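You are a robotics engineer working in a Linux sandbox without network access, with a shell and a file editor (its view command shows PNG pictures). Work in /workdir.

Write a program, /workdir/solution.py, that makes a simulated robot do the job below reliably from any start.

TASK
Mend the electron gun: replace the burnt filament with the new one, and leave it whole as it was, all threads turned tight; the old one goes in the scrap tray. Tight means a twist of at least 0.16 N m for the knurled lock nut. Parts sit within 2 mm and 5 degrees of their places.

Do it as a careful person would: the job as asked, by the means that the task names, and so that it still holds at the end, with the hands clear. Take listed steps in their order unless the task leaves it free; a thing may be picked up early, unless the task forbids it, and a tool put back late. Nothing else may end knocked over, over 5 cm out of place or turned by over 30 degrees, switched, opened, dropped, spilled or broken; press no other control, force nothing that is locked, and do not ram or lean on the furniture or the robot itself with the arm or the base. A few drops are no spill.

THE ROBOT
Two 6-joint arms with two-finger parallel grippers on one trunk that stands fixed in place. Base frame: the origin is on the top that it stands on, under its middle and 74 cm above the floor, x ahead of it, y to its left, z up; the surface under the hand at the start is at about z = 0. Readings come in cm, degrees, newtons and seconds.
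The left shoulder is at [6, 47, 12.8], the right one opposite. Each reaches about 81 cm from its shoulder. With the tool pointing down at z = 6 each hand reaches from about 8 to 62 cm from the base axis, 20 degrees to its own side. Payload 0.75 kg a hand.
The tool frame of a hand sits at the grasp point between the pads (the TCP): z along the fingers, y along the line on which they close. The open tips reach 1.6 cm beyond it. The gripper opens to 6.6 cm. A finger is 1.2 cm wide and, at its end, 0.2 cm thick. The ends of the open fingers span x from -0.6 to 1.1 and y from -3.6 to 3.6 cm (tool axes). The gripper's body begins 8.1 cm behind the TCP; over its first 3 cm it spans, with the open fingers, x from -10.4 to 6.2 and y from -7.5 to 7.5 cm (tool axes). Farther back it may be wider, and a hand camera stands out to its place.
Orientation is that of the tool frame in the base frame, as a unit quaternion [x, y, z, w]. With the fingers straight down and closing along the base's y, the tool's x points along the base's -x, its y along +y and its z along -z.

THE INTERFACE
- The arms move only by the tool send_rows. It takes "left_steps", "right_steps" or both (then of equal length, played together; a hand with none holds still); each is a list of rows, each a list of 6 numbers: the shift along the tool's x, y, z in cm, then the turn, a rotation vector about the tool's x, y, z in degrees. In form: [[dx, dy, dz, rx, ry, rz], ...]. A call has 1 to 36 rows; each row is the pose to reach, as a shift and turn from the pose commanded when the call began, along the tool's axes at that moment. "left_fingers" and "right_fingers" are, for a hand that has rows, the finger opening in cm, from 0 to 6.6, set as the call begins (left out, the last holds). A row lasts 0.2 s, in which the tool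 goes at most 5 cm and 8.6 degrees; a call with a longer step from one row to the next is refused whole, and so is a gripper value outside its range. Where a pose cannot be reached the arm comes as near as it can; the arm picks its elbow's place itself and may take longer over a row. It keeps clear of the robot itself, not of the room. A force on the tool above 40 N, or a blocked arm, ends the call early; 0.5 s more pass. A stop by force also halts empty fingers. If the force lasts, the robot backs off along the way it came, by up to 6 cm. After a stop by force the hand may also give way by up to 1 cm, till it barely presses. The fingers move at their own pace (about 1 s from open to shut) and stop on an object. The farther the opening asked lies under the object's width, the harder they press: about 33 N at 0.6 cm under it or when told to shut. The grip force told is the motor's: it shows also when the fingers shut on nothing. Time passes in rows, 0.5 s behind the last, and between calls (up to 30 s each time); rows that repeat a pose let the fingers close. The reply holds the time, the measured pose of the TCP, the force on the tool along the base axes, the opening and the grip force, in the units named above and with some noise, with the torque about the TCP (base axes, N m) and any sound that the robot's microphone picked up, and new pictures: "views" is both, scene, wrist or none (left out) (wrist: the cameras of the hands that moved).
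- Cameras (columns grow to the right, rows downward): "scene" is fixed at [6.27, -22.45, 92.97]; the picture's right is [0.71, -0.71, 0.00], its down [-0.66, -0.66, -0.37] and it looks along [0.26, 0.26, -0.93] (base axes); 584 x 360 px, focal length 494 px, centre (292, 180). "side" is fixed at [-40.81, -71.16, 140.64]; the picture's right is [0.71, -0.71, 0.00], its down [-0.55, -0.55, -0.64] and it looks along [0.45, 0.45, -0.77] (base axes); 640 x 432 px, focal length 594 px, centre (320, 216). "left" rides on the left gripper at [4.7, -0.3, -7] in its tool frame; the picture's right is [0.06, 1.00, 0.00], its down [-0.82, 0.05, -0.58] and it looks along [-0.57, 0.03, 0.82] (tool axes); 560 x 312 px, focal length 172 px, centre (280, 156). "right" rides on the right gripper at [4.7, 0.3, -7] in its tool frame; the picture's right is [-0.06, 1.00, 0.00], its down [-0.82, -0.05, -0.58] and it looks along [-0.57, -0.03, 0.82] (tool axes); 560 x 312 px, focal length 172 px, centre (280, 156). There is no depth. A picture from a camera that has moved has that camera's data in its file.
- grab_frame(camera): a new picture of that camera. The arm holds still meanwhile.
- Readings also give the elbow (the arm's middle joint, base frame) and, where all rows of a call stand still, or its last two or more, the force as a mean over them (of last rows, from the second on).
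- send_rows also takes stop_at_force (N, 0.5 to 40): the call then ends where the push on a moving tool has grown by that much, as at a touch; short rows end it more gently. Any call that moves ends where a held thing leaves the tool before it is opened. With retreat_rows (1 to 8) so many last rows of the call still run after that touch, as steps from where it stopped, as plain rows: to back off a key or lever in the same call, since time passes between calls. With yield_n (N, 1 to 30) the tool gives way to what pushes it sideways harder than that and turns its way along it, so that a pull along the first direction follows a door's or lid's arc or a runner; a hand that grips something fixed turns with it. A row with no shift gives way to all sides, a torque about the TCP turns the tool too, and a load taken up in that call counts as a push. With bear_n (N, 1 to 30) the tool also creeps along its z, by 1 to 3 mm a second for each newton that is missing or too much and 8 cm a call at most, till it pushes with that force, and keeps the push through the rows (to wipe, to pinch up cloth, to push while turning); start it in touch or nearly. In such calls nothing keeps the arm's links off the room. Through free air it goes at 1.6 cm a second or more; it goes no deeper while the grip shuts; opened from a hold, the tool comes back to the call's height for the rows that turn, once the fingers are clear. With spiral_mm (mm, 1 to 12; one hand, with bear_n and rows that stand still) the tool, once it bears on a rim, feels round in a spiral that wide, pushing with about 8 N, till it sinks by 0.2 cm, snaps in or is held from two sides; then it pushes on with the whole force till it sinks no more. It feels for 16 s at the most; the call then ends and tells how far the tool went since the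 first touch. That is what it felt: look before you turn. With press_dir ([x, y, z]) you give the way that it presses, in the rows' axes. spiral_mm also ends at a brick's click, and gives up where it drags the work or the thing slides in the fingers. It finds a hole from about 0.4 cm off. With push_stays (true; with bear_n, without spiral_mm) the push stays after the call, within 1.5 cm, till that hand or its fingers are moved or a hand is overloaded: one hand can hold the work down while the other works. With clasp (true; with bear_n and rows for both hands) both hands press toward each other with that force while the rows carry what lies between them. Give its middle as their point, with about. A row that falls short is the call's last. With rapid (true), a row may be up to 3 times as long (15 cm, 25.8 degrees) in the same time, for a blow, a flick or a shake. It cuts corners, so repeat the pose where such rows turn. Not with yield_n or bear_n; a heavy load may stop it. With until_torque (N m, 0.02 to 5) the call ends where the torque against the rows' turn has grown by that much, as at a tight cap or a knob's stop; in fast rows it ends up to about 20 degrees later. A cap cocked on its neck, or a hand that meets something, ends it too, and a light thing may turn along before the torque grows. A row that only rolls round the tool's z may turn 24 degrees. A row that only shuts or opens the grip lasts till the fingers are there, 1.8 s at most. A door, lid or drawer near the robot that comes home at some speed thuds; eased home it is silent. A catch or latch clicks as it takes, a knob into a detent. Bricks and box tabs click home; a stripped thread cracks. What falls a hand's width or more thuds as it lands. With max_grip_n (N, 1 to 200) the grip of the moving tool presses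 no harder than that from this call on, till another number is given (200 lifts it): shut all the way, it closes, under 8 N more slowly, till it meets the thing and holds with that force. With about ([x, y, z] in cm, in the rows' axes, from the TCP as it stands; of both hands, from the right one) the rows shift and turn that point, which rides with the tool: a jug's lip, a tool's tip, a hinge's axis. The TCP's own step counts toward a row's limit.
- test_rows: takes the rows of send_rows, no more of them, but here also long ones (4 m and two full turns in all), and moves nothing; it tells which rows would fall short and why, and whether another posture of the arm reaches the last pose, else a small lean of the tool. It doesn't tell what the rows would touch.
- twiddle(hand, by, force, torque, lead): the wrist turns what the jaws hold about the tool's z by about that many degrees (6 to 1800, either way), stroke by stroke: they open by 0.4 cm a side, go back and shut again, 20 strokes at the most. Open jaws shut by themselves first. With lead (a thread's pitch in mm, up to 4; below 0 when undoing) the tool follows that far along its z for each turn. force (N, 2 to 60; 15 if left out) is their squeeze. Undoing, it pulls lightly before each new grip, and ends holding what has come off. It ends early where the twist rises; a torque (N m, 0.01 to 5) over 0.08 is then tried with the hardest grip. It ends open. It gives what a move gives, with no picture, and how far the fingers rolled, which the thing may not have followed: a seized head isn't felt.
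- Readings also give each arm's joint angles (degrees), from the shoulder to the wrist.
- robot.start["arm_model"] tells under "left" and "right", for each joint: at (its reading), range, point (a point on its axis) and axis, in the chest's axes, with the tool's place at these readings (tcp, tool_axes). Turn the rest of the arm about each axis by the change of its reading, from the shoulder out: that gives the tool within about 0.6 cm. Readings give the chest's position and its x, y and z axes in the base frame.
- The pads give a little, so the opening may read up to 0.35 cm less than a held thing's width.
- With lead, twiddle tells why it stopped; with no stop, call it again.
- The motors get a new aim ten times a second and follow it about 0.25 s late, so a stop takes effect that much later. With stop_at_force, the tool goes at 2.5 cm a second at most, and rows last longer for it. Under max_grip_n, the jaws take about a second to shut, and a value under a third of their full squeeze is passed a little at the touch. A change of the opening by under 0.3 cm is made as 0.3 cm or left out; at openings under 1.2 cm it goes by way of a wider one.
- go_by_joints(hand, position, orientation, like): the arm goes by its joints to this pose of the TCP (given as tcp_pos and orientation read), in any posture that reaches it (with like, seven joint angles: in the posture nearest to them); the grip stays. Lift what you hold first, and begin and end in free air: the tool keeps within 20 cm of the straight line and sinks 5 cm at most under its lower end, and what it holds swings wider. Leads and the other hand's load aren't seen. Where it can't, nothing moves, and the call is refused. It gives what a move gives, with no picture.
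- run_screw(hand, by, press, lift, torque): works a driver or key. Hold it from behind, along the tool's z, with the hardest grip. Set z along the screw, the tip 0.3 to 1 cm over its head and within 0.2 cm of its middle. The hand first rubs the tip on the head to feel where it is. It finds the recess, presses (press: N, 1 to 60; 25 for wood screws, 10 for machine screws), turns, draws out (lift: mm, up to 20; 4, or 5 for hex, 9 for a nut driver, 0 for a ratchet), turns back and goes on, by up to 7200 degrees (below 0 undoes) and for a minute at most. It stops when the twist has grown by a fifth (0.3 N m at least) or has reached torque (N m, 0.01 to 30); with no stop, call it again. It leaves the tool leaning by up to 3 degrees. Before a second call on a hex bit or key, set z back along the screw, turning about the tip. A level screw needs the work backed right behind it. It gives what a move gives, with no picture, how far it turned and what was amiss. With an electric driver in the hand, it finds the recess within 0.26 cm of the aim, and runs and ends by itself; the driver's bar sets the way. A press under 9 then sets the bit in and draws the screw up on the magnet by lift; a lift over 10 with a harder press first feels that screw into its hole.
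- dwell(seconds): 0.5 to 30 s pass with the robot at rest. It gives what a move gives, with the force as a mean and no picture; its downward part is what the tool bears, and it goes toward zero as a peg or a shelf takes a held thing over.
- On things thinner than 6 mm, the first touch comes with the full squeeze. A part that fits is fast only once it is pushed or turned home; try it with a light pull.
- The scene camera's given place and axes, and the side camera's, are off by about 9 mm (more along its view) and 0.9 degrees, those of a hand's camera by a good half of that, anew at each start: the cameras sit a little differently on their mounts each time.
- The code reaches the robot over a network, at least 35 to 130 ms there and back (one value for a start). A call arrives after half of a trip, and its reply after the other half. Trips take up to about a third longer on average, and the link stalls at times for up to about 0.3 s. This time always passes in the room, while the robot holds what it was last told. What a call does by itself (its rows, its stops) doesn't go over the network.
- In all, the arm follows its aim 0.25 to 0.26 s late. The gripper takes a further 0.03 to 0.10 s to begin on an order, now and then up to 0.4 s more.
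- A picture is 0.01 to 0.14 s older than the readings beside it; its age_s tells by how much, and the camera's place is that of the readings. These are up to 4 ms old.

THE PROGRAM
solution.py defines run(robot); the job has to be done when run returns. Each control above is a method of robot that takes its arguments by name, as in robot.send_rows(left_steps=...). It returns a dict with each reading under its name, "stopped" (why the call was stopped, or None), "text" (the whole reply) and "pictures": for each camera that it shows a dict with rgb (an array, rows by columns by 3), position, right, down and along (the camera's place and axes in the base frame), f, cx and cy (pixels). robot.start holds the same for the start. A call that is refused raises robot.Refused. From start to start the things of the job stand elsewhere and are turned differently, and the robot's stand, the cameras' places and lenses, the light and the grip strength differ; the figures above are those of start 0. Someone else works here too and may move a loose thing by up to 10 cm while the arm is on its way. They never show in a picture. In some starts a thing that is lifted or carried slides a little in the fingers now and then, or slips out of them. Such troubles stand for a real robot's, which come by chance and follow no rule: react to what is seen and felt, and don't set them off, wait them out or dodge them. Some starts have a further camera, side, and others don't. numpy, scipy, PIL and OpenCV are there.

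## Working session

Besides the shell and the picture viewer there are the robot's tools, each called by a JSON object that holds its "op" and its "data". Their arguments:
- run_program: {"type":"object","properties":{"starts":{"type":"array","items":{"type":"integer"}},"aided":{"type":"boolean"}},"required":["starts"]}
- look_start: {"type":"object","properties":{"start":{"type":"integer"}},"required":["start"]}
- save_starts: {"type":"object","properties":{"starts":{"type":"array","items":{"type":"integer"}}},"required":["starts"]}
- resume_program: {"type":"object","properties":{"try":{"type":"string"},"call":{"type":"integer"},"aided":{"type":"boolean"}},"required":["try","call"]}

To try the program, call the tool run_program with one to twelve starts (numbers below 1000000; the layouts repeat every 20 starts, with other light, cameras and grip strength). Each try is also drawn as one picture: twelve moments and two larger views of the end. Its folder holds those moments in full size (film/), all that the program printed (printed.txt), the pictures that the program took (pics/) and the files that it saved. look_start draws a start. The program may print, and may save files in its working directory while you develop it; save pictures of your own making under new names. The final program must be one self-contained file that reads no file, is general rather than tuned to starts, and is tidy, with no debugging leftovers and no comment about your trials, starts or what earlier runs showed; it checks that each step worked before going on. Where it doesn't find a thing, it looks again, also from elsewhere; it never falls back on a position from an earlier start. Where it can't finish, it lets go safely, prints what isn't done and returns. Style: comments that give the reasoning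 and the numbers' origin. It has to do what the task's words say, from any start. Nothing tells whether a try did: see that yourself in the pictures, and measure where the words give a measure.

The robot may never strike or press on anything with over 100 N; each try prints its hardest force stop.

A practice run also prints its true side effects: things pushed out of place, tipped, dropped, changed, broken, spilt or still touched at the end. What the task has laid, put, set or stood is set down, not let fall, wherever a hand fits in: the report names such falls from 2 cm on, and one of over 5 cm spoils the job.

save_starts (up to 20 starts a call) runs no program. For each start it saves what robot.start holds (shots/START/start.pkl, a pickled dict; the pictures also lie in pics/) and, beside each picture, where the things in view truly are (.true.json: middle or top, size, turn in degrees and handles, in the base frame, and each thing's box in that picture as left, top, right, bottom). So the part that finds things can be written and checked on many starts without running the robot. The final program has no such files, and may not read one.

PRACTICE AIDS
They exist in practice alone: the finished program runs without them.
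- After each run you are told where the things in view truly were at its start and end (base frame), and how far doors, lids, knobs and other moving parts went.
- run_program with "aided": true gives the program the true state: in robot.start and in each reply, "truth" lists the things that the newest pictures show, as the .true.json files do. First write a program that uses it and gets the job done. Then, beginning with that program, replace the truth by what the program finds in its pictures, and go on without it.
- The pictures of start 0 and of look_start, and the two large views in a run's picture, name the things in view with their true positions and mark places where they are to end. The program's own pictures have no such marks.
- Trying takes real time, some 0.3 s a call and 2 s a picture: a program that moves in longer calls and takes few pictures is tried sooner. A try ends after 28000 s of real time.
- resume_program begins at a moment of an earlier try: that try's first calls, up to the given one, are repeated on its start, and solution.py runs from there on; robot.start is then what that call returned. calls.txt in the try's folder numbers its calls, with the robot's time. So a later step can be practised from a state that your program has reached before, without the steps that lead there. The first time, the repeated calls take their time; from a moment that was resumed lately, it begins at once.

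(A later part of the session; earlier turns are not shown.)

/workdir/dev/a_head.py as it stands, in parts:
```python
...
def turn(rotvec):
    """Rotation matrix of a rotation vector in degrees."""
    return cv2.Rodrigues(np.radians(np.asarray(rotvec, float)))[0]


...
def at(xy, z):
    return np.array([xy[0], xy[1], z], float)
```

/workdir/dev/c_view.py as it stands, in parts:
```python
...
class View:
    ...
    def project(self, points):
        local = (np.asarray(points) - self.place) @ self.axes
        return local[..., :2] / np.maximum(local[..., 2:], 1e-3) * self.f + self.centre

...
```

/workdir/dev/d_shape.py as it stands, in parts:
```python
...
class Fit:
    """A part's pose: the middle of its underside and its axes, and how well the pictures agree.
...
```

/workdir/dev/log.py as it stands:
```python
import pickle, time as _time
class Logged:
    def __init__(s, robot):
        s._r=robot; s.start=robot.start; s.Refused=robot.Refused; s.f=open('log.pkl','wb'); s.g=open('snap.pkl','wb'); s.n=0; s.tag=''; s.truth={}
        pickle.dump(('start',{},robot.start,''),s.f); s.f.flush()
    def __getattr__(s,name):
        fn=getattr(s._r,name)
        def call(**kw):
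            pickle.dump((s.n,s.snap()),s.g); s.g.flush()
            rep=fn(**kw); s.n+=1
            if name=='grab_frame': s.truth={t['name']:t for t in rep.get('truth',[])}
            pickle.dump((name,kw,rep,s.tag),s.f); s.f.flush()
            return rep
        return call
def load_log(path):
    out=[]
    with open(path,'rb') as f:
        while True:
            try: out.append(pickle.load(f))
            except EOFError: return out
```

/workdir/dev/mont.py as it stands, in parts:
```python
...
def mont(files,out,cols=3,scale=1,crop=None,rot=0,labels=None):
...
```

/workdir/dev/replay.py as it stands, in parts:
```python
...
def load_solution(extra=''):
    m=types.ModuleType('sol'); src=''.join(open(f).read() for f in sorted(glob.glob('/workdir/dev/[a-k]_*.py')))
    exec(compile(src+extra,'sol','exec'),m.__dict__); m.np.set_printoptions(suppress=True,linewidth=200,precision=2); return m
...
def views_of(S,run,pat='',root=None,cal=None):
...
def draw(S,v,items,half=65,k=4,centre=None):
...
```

```bash
cd /workdir; grep -A40 DROP runs/040_start9/notes.txt | cut -c1-200
```

```text
521: DROP new filament [1.76 13.48 11.00] 90
521:   T filament [32.8, 23.9, 1.0] y39.0 t132; collar [25.9, -13.3, 0.8] y-90.0 t0; spacer [25.9, -13.3, 1.4] y-90.0 t0; cap [17.0, -13.5, 1.2] y-87.0 t0; cap [16.8, -23.7, 1.1] y-91.0 t0; nut [25.6,
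521: HITCH test drop
528: examined new filament [24.57 13.35] [23.25 14.89 0.74] 33.47 27.57 0.04 False [(33, 0.04), (33, 0.04), (33, 0.04)]
528:   chosen None 0
537: examined new filament [32.69 24.32] [32.30 24.18 0.92] 46.79 38.48 0.75 True [(33, 0.35), (33, 0.35), (47, 0.75)]
537:   chosen (array([32.3 , 24.18,  0.93]), 47, np.float64(0.78), 94) 3
540: pre new filament [-0.01 0.02 -0.00] 36.18 0.75 yaw -50 False
546: gripped new filament miss [0.04 -0.03 0.02] w 2.44 in hand [0.43 0.03 1.37] [-30.77 42.13 -74.61] -0.04 0.61
550: SLID? [0.04 -0.09 -0.01] 0.73 0.61
550: hold [0.57 -0.08 1.18] [-30.53 40.44 -73.02] -0.04 0.84
550: park [21.21 17.19] -45.00 48.21 1.00 0.38
552: hold [0.57 -0.08 1.18] [-30.32 40.71 -73.72] -0.05 0.79
552: park [18.21 17.19] -45.00 48.21 0.98 0.13
554: hold [0.57 -0.08 1.18] [-30.28 40.67 -73.72] -0.07 0.77
554: park [21.21 20.19] -0.00 48.21 0.98 0.55
556: hold [0.57 -0.08 1.18] [-30.32 40.64 -73.63] -0.09 0.80
556: park [18.21 20.19] -0.00 48.21 0.97 0.16
558: hold [0.57 -0.09 1.18] [-30.52 40.46 -73.05] -0.06 0.72
558: park [21.21 14.19] 45.00 48.21 0.97 0.21
560: hold [0.57 -0.09 1.18] [-30.31 40.62 -73.58] -0.06 0.65
560: park [24.21 17.19] -0.00 48.21 0.97 0.40
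562: hold [0.57 -0.08 1.18] [-30.26 40.63 -73.66] -0.07 0.80
562: park [18.21 14.19] 45.00 48.21 0.98 0.05
564: hold [0.55 -0.08 1.18] [-30.38 40.59 -73.40] -0.16 0.71
564: park [24.21 20.19] -0.00 48.21 0.98 0.64
566: hold [0.57 -0.08 1.18] [-30.38 40.52 -73.32] -0.11 0.78
566: park [24.21 14.19] -0.00 48.21 0.98 0.17
568: hold [0.57 -0.07 1.18] [-30.51 40.43 -72.96] -0.16 0.77
568: park [15.21 17.19] -0.00 48.21 0.97 0.00
570: hold [0.57 -0.05 1.18] [-30.30 40.40 -73.27] -0.17 0.71
579: set new filament 0.00 True [0.56 0.19 0.49] 1.00/0.18/2.1 0.93/0.27/1.6 0.68/0.16/1.8 0.56/0.19/1.0 0.50/0.29/3.3 0.50/0.44/7.0 0.49/0.58/8.6
588: examined new filament [15.80 17.39] [16.91 17.80 0.56] 33.47 144.10 0.39 True [(33, 0.39), (33, 0.35), (29, 0.42)]
588:   chosen (array([16.95, 18.01,  0.89]), 47, np.float64(0.8), 95) 3
591: pre new filament [-0.00 0.01 -0.00] 99.71 0.84 yaw 40 False
597: gripped new filament miss [0.08 -0.12 -0.04] w 2.44 in hand [0.30 -0.04 1.28] [-23.77 41.61 -46.50] 0.15 0.70
601: hold [0.31 -0.07 1.28] [-23.77 41.51 -46.43] 0.21 0.62
601: park [21.21 17.19] -45.00 46.41 0.98 0.38
603: hold [0.31 -0.06 1.28] [-23.86 41.55 -46.28] 0.22 0.64
603: park [18.21 17.19] -45.00 46.41 0.98 0.14
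605: hold [0.31 -0.07 1.28] [-23.74 41.68 -46.65] 0.24 0.67
```

```bash
cd /workdir; cat > /tmp/v1.py <<'EOF'
import sys; sys.path.insert(0,'/workdir/dev')
from replay import *; from mont import *
import numpy as np
S=load_solution()
def pics(run,ns):
    log=load_log(f'/workdir/runs/{run}/log.pkl')
    return [(n,log[n][3],list(log[n][2]['pictures'].values())[0]['rgb']) for n in ns if log[n][0]=='grab_frame']
def vs(run,a,b):
    log=load_log(f'/workdir/runs/{run}/log.pkl'); idx=[k for k,l in enumerate(log) if l[0]=='grab_frame' and l[1]['camera'] in('left','right')]
    V=views_of(S,run); return [(k,v) for k,v in zip(idx,V) if a<=k<=b]
def crops(run,a,b,p,half=45,k=4):
    return [(draw(S,v,[],half=half,k=k,centre=v.project(np.array(p,float))),'%d %s'%(n,v.tag)) for n,v in vs(run,a,b)]
if __name__=='__main__':
    c=crops('040_start9',529,546,[32.6,24,1],30,5)+crops('040_start0',301,307,[37.6,6.6,1.7],30,5)
    mont([x for x,_ in c],'/tmp/m.png',cols=4,labels=[l for _,l in c])
EOF
python3 /tmp/v1.py; sed -n '215,226p' runs/040_start3/calls.txt | cut -c1-200
```

```text
215 429.3 s send_rows
216 431.4 s send_rows
217 431.5 s grab_frame
218 435.4 s send_rows
219 439.3 s send_rows
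220 441.6 s send_rows
221 443.0 s send_rows
222 444.5 s send_rows
223 445.5 s send_rows
224 448.2 s send_rows
225 451.1 s send_rows
226 451.3 s grab_frame
```

View /tmp/m.png

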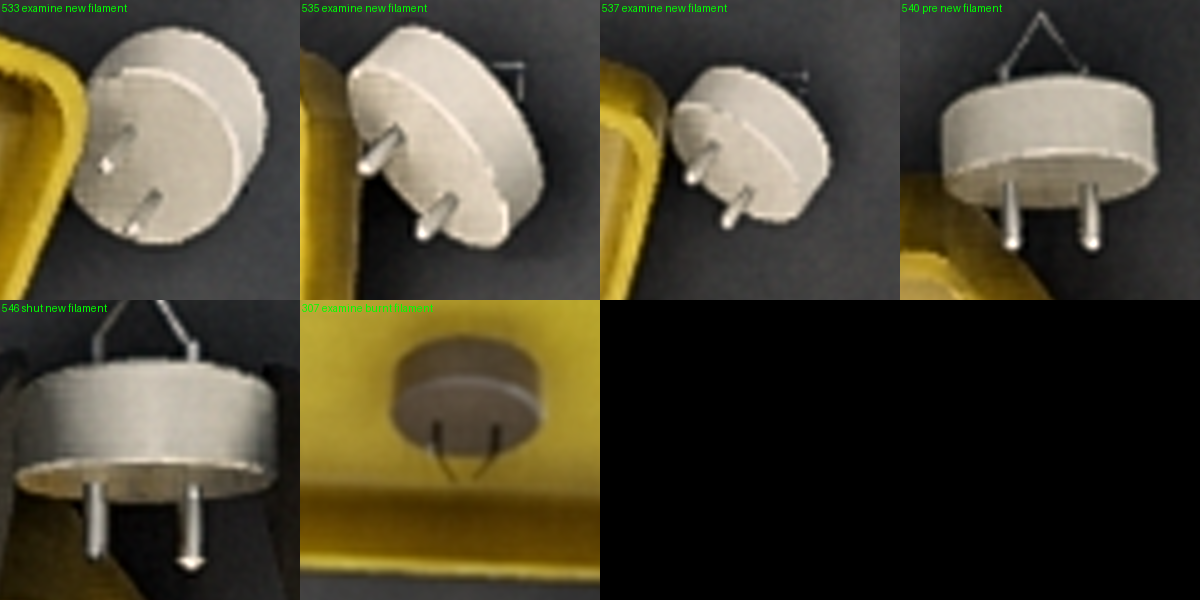

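```bash
cd /workdir; cat > /tmp/v2.py <<'EOF'
import sys; sys.path.insert(0,'/tmp')
from v1 import *
run='040_start3'
log=load_log(f'/workdir/runs/{run}/log.pkl')
for n in range(215,225):
    r=log[n][2]
    if log[n][0]=='send_rows': print(n,log[n][1].get('right_fingers'),r['right_tcp_pos'],r['right_force'],r['right_ft_torque'],r['right_width'],r['right_joint angles'],r['right_elbow'])
p=pics(run,[214,217,226]); mont([x[2] for x in p],'/tmp/m.png',cols=2,labels=[str(x[:2]) for x in p])
EOF
python3 /tmp/v2.py; ls runs/040_start3/film; grep -n "stopped\|DROP" -B6 runs/040_start6/notes.txt | cut -c1-210 | head -90
```

```text
215 6.6 [21.67, -9.38, 9.33] [-1.6, -1.2, 1.6] [0.0, -0.17, 0.06] 6.55 [52.4, 18.6, 0.0, 97.7, 33.0, 75.7, 65.4] [15.29, -34.99, 39.31]
216 6.6 [21.89, -9.14, 4.02] [-0.6, 2.5, 2.8] [-0.14, 0.04, 0.01] 6.55 [52.4, 24.0, 0.0, 100.5, 34.4, 68.5, 60.7] [16.71, -33.01, 37.81]
218 None [21.91, -9.35, 3.41] [-0.1, 0.4, 2.8] [-0.01, 0.02, 0.14] 6.55 [52.3, 24.4, 0.0, 101.1, 34.4, 67.7, 59.8] [16.9, -32.89, 37.7]
219 None [21.9, -9.29, 3.23] [1.2, 0.1, 2.4] [-0.04, -0.01, 0.16] 6.55 [52.4, 24.6, 0.0, 101.2, 34.3, 67.4, 60.1] [16.93, -32.8, 37.61]
220 None [21.97, -9.24, 2.2] [2.5, -3.9, 13.9] [0.11, 0.06, 0.02] 6.48 [52.2, 25.8, 0.0, 101.6, 35.2, 66.0, 58.9] [17.31, -32.39, 37.22]
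221 None [21.98, -9.24, 2.16] [1.8, -5.9, 19.3] [0.28, 0.14, 0.03] 6.41 [52.1, 25.8, 0.0, 101.9, 35.7, 65.8, 58.1] [17.3, -32.49, 37.2]
222 None [21.99, -9.25, 2.13] [-1.1, -10.8, 26.3] [0.41, 0.12, 0.03] 6.37 [52.0, 25.9, 0.0, 101.9, 36.0, 65.8, 57.4] [17.41, -32.5, 37.19]
223 6.6 [21.99, -9.25, 2.12] [-2.0, -11.8, 27.4] [0.44, 0.11, 0.08] 6.37 [51.9, 25.9, 0.0, 101.9, 36.0, 65.8, 57.3] [17.41, -32.5, 37.19]
224 None [21.9, -9.2, 13.69] [0.0, 0.4, -4.8] [0.17, -0.05, 0.03] 6.55 [51.9, 15.3, 0.0, 94.0, 33.3, 80.8, 68.3] [14.42, -36.3, 40.22]
00_0s.png
01_34s.png
02_60s.png
03_99s.png
04_146s.png
05_178s.png
06_248s.png
07_321s.png
08_431s.png
09_601s.png
10_674s.png
11_796s.png
23-174: regrip [0.02 -0.07 8.31] 5.29 [-0.15 1.01 -0.70]
24-179: unscrew 3 [-0.07 -0.05 8.37] [0.00 -9.20 0.00 -10.20 0.00 -11.80]
25-182: regrip [-0.03 0.04 8.41] 5.29 [1.26 3.35 -0.14]
26-187: unscrew 4 [0.08 0.01 8.46] [0.01 -13.80 0.02 -13.50 0.03 -17.80]
27-190: regrip [-0.00 0.03 8.48] 5.29 [1.86 4.09 0.11]
28-193: unscrew 5 [0.10 0.02 8.51] [0.25 -5.80 0.44 -5.70]
29:198: DROP lock nut [2.08 -17.00 11.00] 100
--
75-392: hold [-0.18 0.02 1.79] [0.28 -2.27 0.30] -0.13 0.82
76-404: set collar with its spacer 0.00 True [-0.06 0.26 -0.03] 0.96/0.12/1.3 0.73/0.05/0.1 0.72/0.19/1.9 0.34/-0.04/-0.5 0.34/0.11/0.9 0.05/-0.03/0.5 0.04/0.11/2.0 0.02/0.23/3.3 0.02/0.39/3.6 -0.03/0.49/5.0
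77-407: == put the burnt filament in the scrap tray
78-418: on gun? burnt filament [-0.00 -0.01 0.05] 0.00 -90.23 0.81 True [(0, 0.81), (0, 0.81), (2, 0.84)]
79-420: pre burnt filament [-0.01 -0.00 -0.00] -88.62 0.89 yaw -0 False
80-425: gripped burnt filament miss [-0.04 0.05 0.05] w 2.47 in hand [-0.10 0.00 1.61] [-0.20 0.02 87.99] -0.26 0.75
81:430: DROP burnt filament [3.17 5.55 12.01] 0
--
85-443:   tumbled None
86-449: examined burnt filament [26.16 4.76] [26.88 3.77 0.59] 33.47 -69.18 0.18 False [(33, 0.18), (33, 0.17), (42, 0.22)]
87-449:   chosen None 0
88-464: examined burnt filament [26.96 9.07] [26.89 8.88 0.96] 45.90 67.27 0.59 True [(33, 0.34), (33, 0.32), (46, 0.59)]
89-464:   chosen (array([26.89,  8.88,  0.96]), 46, np.float64(0.59), 46) 3
90-467: pre burnt filament [0.02 -0.05 -0.00] 67.63 0.58 yaw -20 False
91:471: HITCH the left arm was stopped: stopped in row 4 (left hand): the force on the tool passed its limit at 44 N (the readings are from after the stop); the commanded pose is now the measured one
92-483: examined burnt filament [27.16 8.78] [26.91 8.79 1.00] 44.29 69.78 0.52 True [(33, 0.31), (33, 0.31), (44, 0.52)]
93-483:   chosen (array([27.41,  8.62,  1.55]), 130, np.float64(0.61), 39) 3
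94-486: pre burnt filament [-0.00 -0.02 -0.00] -29.86 0.69 yaw 160 False
95:490: HITCH the left arm was stopped: stopped in row 5 (left hand): the force on the tool passed its limit at 44 N (the readings are from after the stop); the commanded pose is now the measured one
96-502: examined burnt filament [27.13 8.74] [26.93 8.86 0.95] 43.90 69.42 0.57 True [(33, 0.35), (33, 0.33), (44, 0.57)]
97-502:   chosen (array([26.93,  8.86,  0.95]), 44, np.float64(0.57), 43) 3
98-505: pre burnt filament [-0.10 0.01 -0.00] 72.19 0.51 yaw 160 False
99:509: HITCH the left arm was stopped: stopped in row 5 (left hand): the force on the tool passed its limit at 42 N (the readings are from after the stop); the commanded pose is now the measured one
100-521: examined burnt filament [27.19 8.77] [26.86 8.86 0.96] 46.56 66.07 0.61 True [(33, 0.31), (33, 0.29), (47, 0.61)]
101-521:   chosen (array([26.86,  8.86,  0.96]), 47, np.float64(0.61), 49) 3
102-523: pre burnt filament [0.05 0.03 0.00] 67.62 0.59 yaw -20 False
103:527: HITCH the left arm was stopped: stopped in row 4 (left hand): the force on the tool passed its limit at 44 N (the readings are from after the stop); the commanded pose is now the measured one
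104-539: examined burnt filament [27.14 8.75] [26.88 8.85 0.97] 46.55 70.35 0.66 True [(33, 0.32), (33, 0.3), (47, 0.66)]
105-539:   chosen (array([26.88,  8.85,  0.97]), 47, np.float64(0.66), 60) 3
106-541: pre burnt filament [-0.03 0.00 -0.00] 68.82 0.67 yaw -20 False
107:545: HITCH the left arm was stopped: stopped in row 5 (left hand): the force on the tool passed its limit at 42 N (the readings are from after the stop); the commanded pose is now the measured one
--
118-594: examined new filament [27.06 -2.96] [27.25 -3.52 1.70] 0.00 -26.75 0.77 True [(0, 0.77), (0, 0.76), (1, 0.77)]
119-594:   chosen (array([27.25, -3.52,  1.7 ]), 0, np.float64(0.77), 140) 3
120-597: pre new filament [0.02 -0.00 -0.00] -25.64 0.88 yaw 130 False
121-603: gripped new filament miss [0.09 0.01 0.14] w 2.45 in hand [-0.05 0.01 1.87] [-0.03 0.32 154.41] 0.31 0.93
122-607: hold [-0.06 0.01 1.87] [-0.15 0.30 155.12] 0.33 0.82
123-607: target [-0.04 0.01 -0.00] 89.45 0.37
124:611: DROP new filament [1.84 3.52 11.37] 0
--
148-725:   T filament [23.0, -0.5, 7.9] y-93.0 t0;
149-725: == fit the collar with its spacer
150-733: examined collar with its spacer [26.08 -13.47] [26.10 -13.48 -0.05] 0.00 -0.20 0.94 True [(0, 0.94), (0, 0.94), (1, 0.94)]
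151-733:   chosen (array([ 26.1 , -13.48,  -0.05]), 0, np.float64(0.94), 178) 3
152-735: pre collar with its spacer [-0.04 0.02 0.00] -0.20 0.91 yaw -0 False
153-741: gripped collar with its spacer miss [-0.01 0.11 -0.03] w 3.35 in hand [-0.06 0.02 1.83] [0.40 -1.53 0.01] -0.11 0.73
154:747: DROP collar with its spacer [3.15 -9.36 9.75] 0
```

View /workdir/runs/040_start3/film.png

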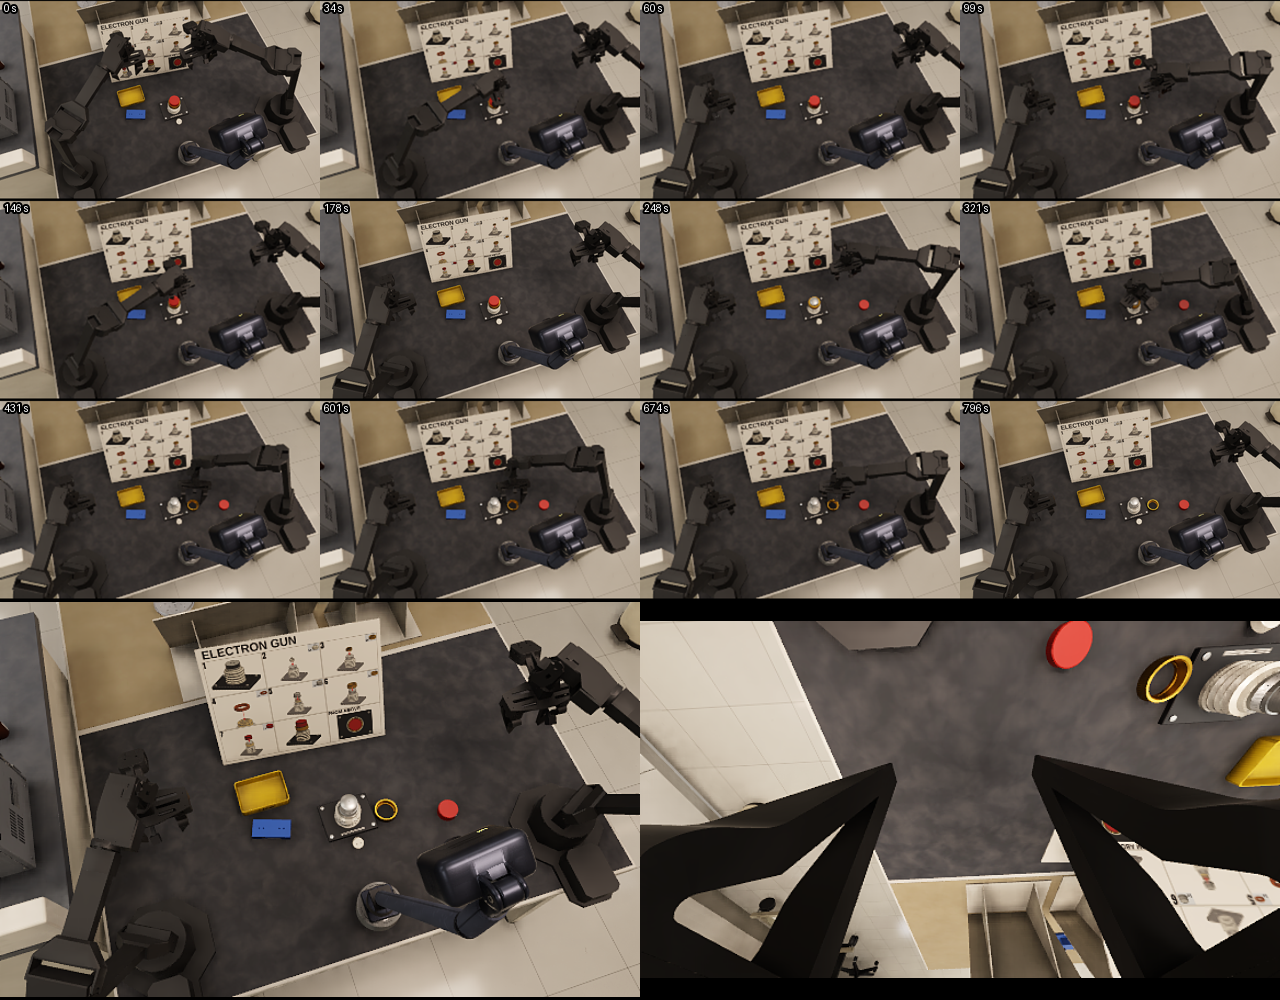

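```bash
cd /workdir; cat > /tmp/v2.py <<'EOF'
import sys; sys.path.insert(0,'/tmp')
from v1 import *
run='040_start6'
log=load_log(f'/workdir/runs/{run}/log.pkl')
for n in list(range(466,473))+list(range(485,491)):
    r=log[n][2]
    if log[n][0]=='send_rows': print(n,log[n][1].get('left_fingers'),r['left_tcp_pos'],r['left_force'],r['left_ft_torque'],r['left_width'])
for n in (430,464,483,502,521,539):
    print(n,[(t['name'],t['centre'],t.get('yaw'),t.get('tilt')) for t in log[n][2].get('truth',[]) if t['name'] in('scrap tray','burnt filament')])
p=pics(run,[464,467,483,486]); mont([x[2] for x in p],'/tmp/m.png',cols=2,labels=[str(x[:2]) for x in p])
EOF
python3 /tmp/v2.py; awk -F: '$1>=545 && $1<=590 || $1>=745 && $1<=1010' runs/040_start6/notes.txt | grep -v "    [0-9-]*\.[0-9]*/" | cut -c1-190 | head -110
```

```text
466 4.0 [27.19, 9.6, 4.59] [-0.3, -1.0, 3.5] [0.07, 0.06, 0.12] 3.98
468 None [28.02, 9.53, 3.98] [2.4, 2.7, 22.2] [0.7, -0.05, -0.05] 4.07
469 None [27.84, 9.53, 3.94] [0.9, 5.1, 29.6] [0.87, -0.15, -0.05] 4.09
470 None [27.83, 9.29, 3.97] [4.0, 0.5, 30.9] [0.89, -0.1, -0.08] 4.09
471 None [27.84, 9.17, 4.04] [1.0, -2.3, 2.4] [-0.01, -0.01, 0.02] 4.0
472 5.1 [27.81, 9.22, 4.07] [-1.6, 2.8, 0.7] [-0.08, -0.04, -0.02] 5.09
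485 4.0 [27.01, 9.42, 4.61] [-0.6, -0.2, 2.7] [0.09, 0.05, 0.08] 4.0
487 None [27.73, 9.46, 3.97] [2.3, 0.7, 18.8] [0.5, -0.07, -0.05] 4.05
488 None [27.77, 9.35, 3.96] [2.5, 3.7, 25.6] [0.7, -0.11, -0.01] 4.09
489 None [27.74, 9.43, 3.96] [0.1, 7.7, 30.6] [0.86, -0.21, -0.03] 4.1
490 None [27.79, 9.08, 4.01] [1.0, -2.6, 1.4] [-0.05, -0.05, 0.0] 3.98
430 [('burnt filament', [26.7, 9.1, 1.0], 79.0, 132), ('scrap tray', [31.8, 16.3, 1.3], -85.0, 0)]
464 [('burnt filament', [26.7, 9.1, 1.0], 79.0, 132), ('scrap tray', [31.8, 16.3, 1.3], -85.0, 0)]
483 [('burnt filament', [26.7, 9.1, 1.0], 79.0, 132), ('scrap tray', [31.8, 16.0, 1.3], -83.0, 0)]
502 [('burnt filament', [26.7, 9.1, 1.0], 79.0, 132), ('scrap tray', [31.9, 15.5, 1.3], -82.0, 0)]
521 [('burnt filament', [26.7, 9.1, 1.0], 79.0, 132), ('scrap tray', [32.0, 15.1, 1.3], -81.0, 0)]
539 [('burnt filament', [26.7, 9.1, 1.0], 79.0, 132), ('scrap tray', [32.1, 14.7, 1.3], -80.0, 0)]
545: HITCH the left arm was stopped: stopped in row 5 (left hand): the force on the tool passed its limit at 42 N (the readings are from after the stop); the commanded pose is now the measur
557: examined burnt filament [27.15 8.75] [26.85 8.84 0.98] 47.37 66.97 0.62 True [(33, 0.3), (33, 0.27), (47, 0.62)]
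557:   chosen (array([26.85,  8.84,  0.98]), 47, np.float64(0.62), 52) 3
559: pre burnt filament [0.00 0.00 0.00] 67.14 0.63 yaw -20 False
565: gripped burnt filament miss [-0.17 -0.06 0.08] w 2.45 in hand [0.07 -0.05 1.33] [-35.91 36.38 -79.56] 0.22 0.68
568: tray [32.15 14.13] [32.80 13.62]
570: SLID? [-0.03 0.05 -0.00] 0.57 0.68
570: hold [0.24 0.01 1.04] [-36.69 38.40 -80.72] 0.21 0.75
579: set burnt filament 48.47 True [-0.06 -0.30 0.38] 0.87/0.11/2.8 0.61/0.00/-0.1 0.56/0.10/1.2 0.38/0.06/2.6 0.38/0.22/3.9 0.37/0.36/6.2 0.38/0.51/9.4
584: tray [32.80 13.62] [32.82 13.58]
584: == fit the new filament
747: DROP collar with its spacer [3.15 -9.36 9.75] 0
747:   T filament [23.0, -0.5, 7.9] y-93.0 t0; collar [26.3, -9.8, 0.8] y-91.0 t0; spacer [26.3, -9.8, 1.4] y-91.0 t0; cap [17.6, -13.7, 1.2] y-89.0 t0; cap [17.3, -23.5, 1.1] y-90.0 t0; nut
747: HITCH test drop
755: examined collar with its spacer [26.35 -10.01] [26.40 -10.08 -0.01] 0.00 -0.21 0.85 True [(0, 0.85), (0, 0.85), (1, 0.86)]
755:   chosen (array([ 2.642e+01, -1.010e+01, -1.000e-02]), 1, np.float64(0.86), 153) 3
755:   rival centring collar 0 118.80 0.68 against 152.60 True
755:   rival centring collar 0.51 68.20 0.56 against 152.60 True
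755:   rival copper spacer 0 0.00 0.40 against 152.60 True
755:   rival copper spacer 1.16 152.80 0.87 against 152.60 True
767: examined collar with its spacer [28.11 16.56] [29.40 17.54 -0.01] 0.00 0.00 0.23 True [(0, 0.2), (0, 0.14), (5, 0.23)]
767:   chosen None 1
786: examined collar with its spacer [29.40 17.77] [29.53 17.56 -0.01] 0.00 -0.01 0.24 True [(0, 0.17), (0, 0.07), (2, 0.17)]
786:   chosen None 1
788: HITCH the collar with its spacer was not found
795: on gun? copper spacer [0.09 -0.07 -0.12] 0.00 0.02 0.12 False [(0, 0.12), (0, 0.12), (6, 0.15)]
795:   tumbled None
795:   T filament [23.0, -0.5, 7.9] y-93.0 t0;
799: on gun? copper spacer [0.02 -0.03 0.58] 0.00 0.01 0.15 False [(0, 0.15), (0, 0.14), (9, 0.19)]
799:   tumbled None
808: examined copper spacer [26.24 -9.50] [26.40 -10.08 1.18] 0.00 -0.13 0.78 True [(0, 0.78), (0, 0.36), (4, 0.86)]
808:   chosen (array([ 26.42, -10.09,   1.15]), 5, np.float64(0.9), 162) 3
808:   rival centring collar 0 58.60 0.54 against 161.60 True
808:   rival centring collar -0.65 65.00 0.56 against 161.60 True
811: pre copper spacer [0.05 0.02 -0.00] -53.93 0.67 yaw -0 False
817: gripped copper spacer miss [0.10 -0.05 0.11] w 3.29 in hand [0.06 0.01 1.77] [-0.08 0.50 54.02] 0.20 0.70
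820: hold [0.07 0.03 1.77] [0.02 0.80 54.02] 0.25 0.66
820: park [24.65 -16.73] -0.00 0 1.00 0.00
822: hold [0.07 0.01 1.76] [-0.08 0.71 54.02] 0.19 0.71
828: set copper spacer 0.00 True [0.21 0.43 1.00] 1.03/0.13/3.4 1.02/0.28/1.9 1.01/0.42/8.7 1.00/0.55/7.8
833: set copper spacer 0.00 True [0.22 0.48 0.96] 0.99/0.14/10.4 0.97/0.28/16.6 0.96/0.41/17.3 0.96/0.57/20.7
833: HITCH something is in the way of the copper spacer
836: hold [0.11 0.02 1.76] [-0.15 0.47 54.02] 0.27 0.93
836: park [24.65 -16.73] -0.00 0 1.00 0.15
838: hold [0.12 0.02 1.76] [-0.13 0.32 54.02] 0.33 0.84
838: park [27.65 -16.73] -0.00 0 1.00 0.15
840: hold [0.11 0.03 1.76] [-0.23 0.07 54.02] 0.41 0.84
840: park [26.15 -13.73] -0.00 0 1.00 0.16
842: hold [0.11 0.03 1.76] [-0.27 -0.10 54.02] 0.45 0.83
842: park [29.15 -13.73] -0.00 0 1.00 0.07
844: hold [0.12 0.02 1.76] [-0.29 -0.19 54.02] 0.42 0.77
844: park [30.65 -18.23] -0.00 0 1.00 0.02
846: hold [0.11 0.02 1.76] [-0.21 -0.20 54.02] 0.16 0.85
846: park [11.15 -18.23] -0.00 0 1.00 0.00
848: hold [0.10 0.03 1.75] [-0.42 -0.75 54.02] 0.20 0.93
861: set copper spacer 0.00 True [0.17 -0.21 -0.15] 0.83/-0.04/-0.1 0.79/0.07/1.5 0.56/-0.00/0.7 0.42/-0.00/1.3 0.36/0.09/1.9 0.12/0.00/0.4 0.06/0.09/2.5 -0.14/0.05/3.2 -0.16/0.17/6.5 -0.16/
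870: on gun? centring collar [0.39 0.15 0.01] 0.00 0.01 0.16 False [(0, 0.16), (0, 0.15), (7, 0.19)]
870:   tumbled None
870:   T filament [23.0, -0.5, 7.9] y-93.0 t0;
874: on gun? centring collar [0.28 0.29 0.13] 0.00 -0.02 0.17 False [(0, 0.17), (0, 0.16), (8, 0.18)]
874:   tumbled None
883: examined centring collar [24.69 -15.66] [24.77 -16.23 -0.06] 0.00 -0.16 0.76 True [(0, 0.76), (0, 0.2), (1, 0.76)]
883:   chosen (array([ 24.78, -16.24,  -0.06]), 1, np.float64(0.78), 157) 3
883:   rival copper spacer 0 112.08 0.74 against 157.40 True
883:   rival copper spacer 0.65 109.72 0.73 against 157.40 True
885: pre centring collar [-0.07 0.02 0.00] -152.84 0.74 yaw -0 False
891: gripped centring collar miss [-0.04 0.08 0.09] w 3.31 in hand [-0.12 0.02 1.88] [-0.19 -0.19 152.66] 0.09 0.64
895: hold [-0.13 0.02 1.88] [-0.54 -0.23 152.66] -0.21 0.73
895: target [0.01 -0.06 0.00] 89.49 0.35
919: lowered centring collar off [0.00 0.00] miss [-0.02 0.08] 8 True [-0.02 0.06 0.77] yaw 0
922: hold [-0.14 0.02 1.88] [-0.35 -0.11 152.66] -0.23 0.79
922: target [-0.00 -0.02 -0.00] 89.49 0.35
946: lowered centring collar off [0.00 -0.03] miss [0.01 -0.01] 3 True [-0.02 0.08 0.08] yaw 0
954: on gun? centring collar [-0.01 0.00 0.03] 0.00 -0.03 0.89 True [(0, 0.89), (0, 0.89), (2, 0.86)]
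954:   rival copper spacer 0 36.55 0.58 against 129.09 True
954:   rival copper spacer 0.65 51.78 0.65 against 129.09 True
954:   T filament [23.0, -0.5, 7.9] y-92.0 t0; collar [23.0, -0.5, 8.0] y-93.0 t0;
961: examined copper spacer [11.33 -18.47] [11.34 -18.48 -0.05] 0.00 0.25 0.86 True [(0, 0.86), (0, 0.86), (1, 0.86)]
961:   chosen (array([ 11.34, -18.48,  -0.05]), 0, np.float64(0.86), 154) 3
963: pre copper spacer [-0.01 0.02 -0.01] 0.25 0.89 yaw -0 False
969: gripped copper spacer miss [-0.05 0.00 -0.09] w 3.29 in hand [0.00 0.01 1.61] [0.17 -0.29 -0.39] 0.04 0.74
973: hold [0.01 0.01 1.61] [0.13 -0.27 -0.39] 0.14 0.83
973: target [0.03 -0.01 0.01] 89.49 0.92
992: lowered copper spacer off [0.00 0.00] miss [-0.02 -0.02] 5 True [0.06 0.08 -0.02] yaw 0
1000: on gun? copper spacer [0.08 0.07 0.03] 0.00 0.05 0.71 True [(0, 0.71), (0, 0.69), (3, 0.74)]
1000:   T filament [23.0, -0.5, 7.9] y-92.0 t0; collar [23.0, -0.4, 8.0] y-93.0 t0; spacer [23.1, -0.4, 8.7] y-91.0 t0;
1000: == fit the grid cap
1007: examined grid cap [17.48 -13.76] [17.70 -13.89 -0.07] 0.00 -0.09 0.85 True [(0, 0.85), (0, 0.85), (0, 0.85)]
1007:   chosen (array([ 17.7 , -13.89,  -0.07]), 0, np.float64(0.85), 148) 3
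1009: pre grid cap [-0.04 -0.00 -0.00] -0.09 0.88 yaw -0 False
```

View /tmp/m.png

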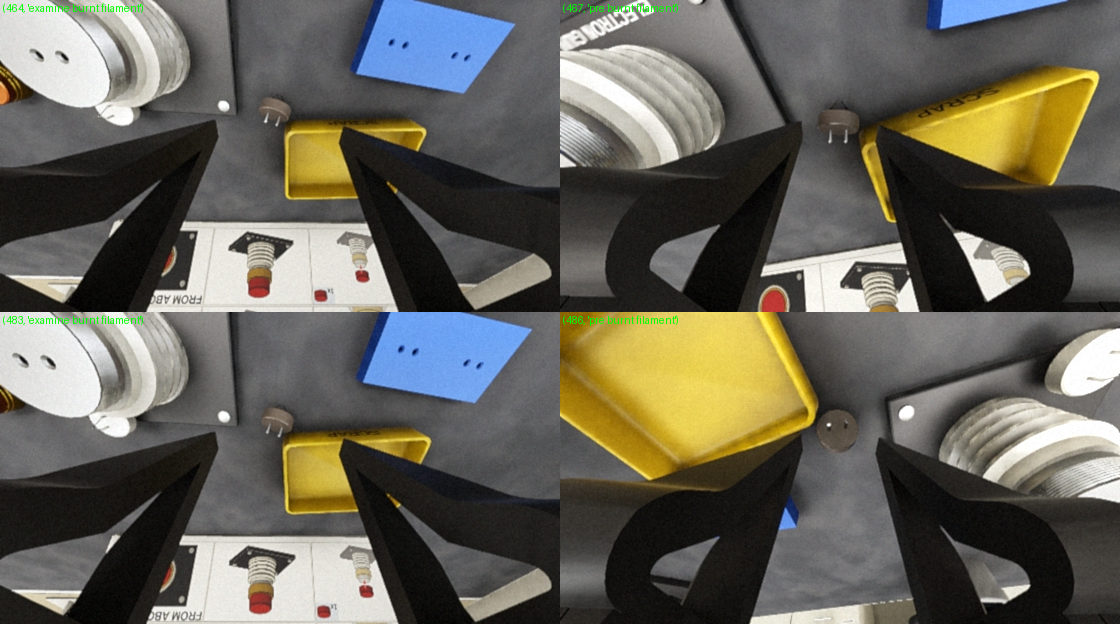

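```bash
cd /workdir; cat > /tmp/v2.py <<'EOF'
import sys; sys.path.insert(0,'/tmp')
from v1 import *
run='040_start6'
st=pickle.load(open(f'runs/{run}/state.pkl','rb')); print(st['xy'],st['yaw'])
V=vs(run,455,467); ims=[]
for n,v in V[-2:]+vs(run,750,755)[-2:]:
    P=np.array([(x*4.8,y*6.2,1.0) for x in np.linspace(-1,1,9) for y in np.linspace(-1,1,9) if max(abs(x),abs(y))==1])
    f=S.Fit(S.at(st['xy'],0),S.turn(S.UP*st['yaw']))
    ims.append(draw(S,v,[(P,f)],half=130,k=2,centre=v.project(f.p+[2,0,1])))
mont(ims,'/tmp/m.png',cols=2)
EOF
python3 /tmp/v2.py
```

```text
[23.15 -0.73] -0.5142954064596762
```

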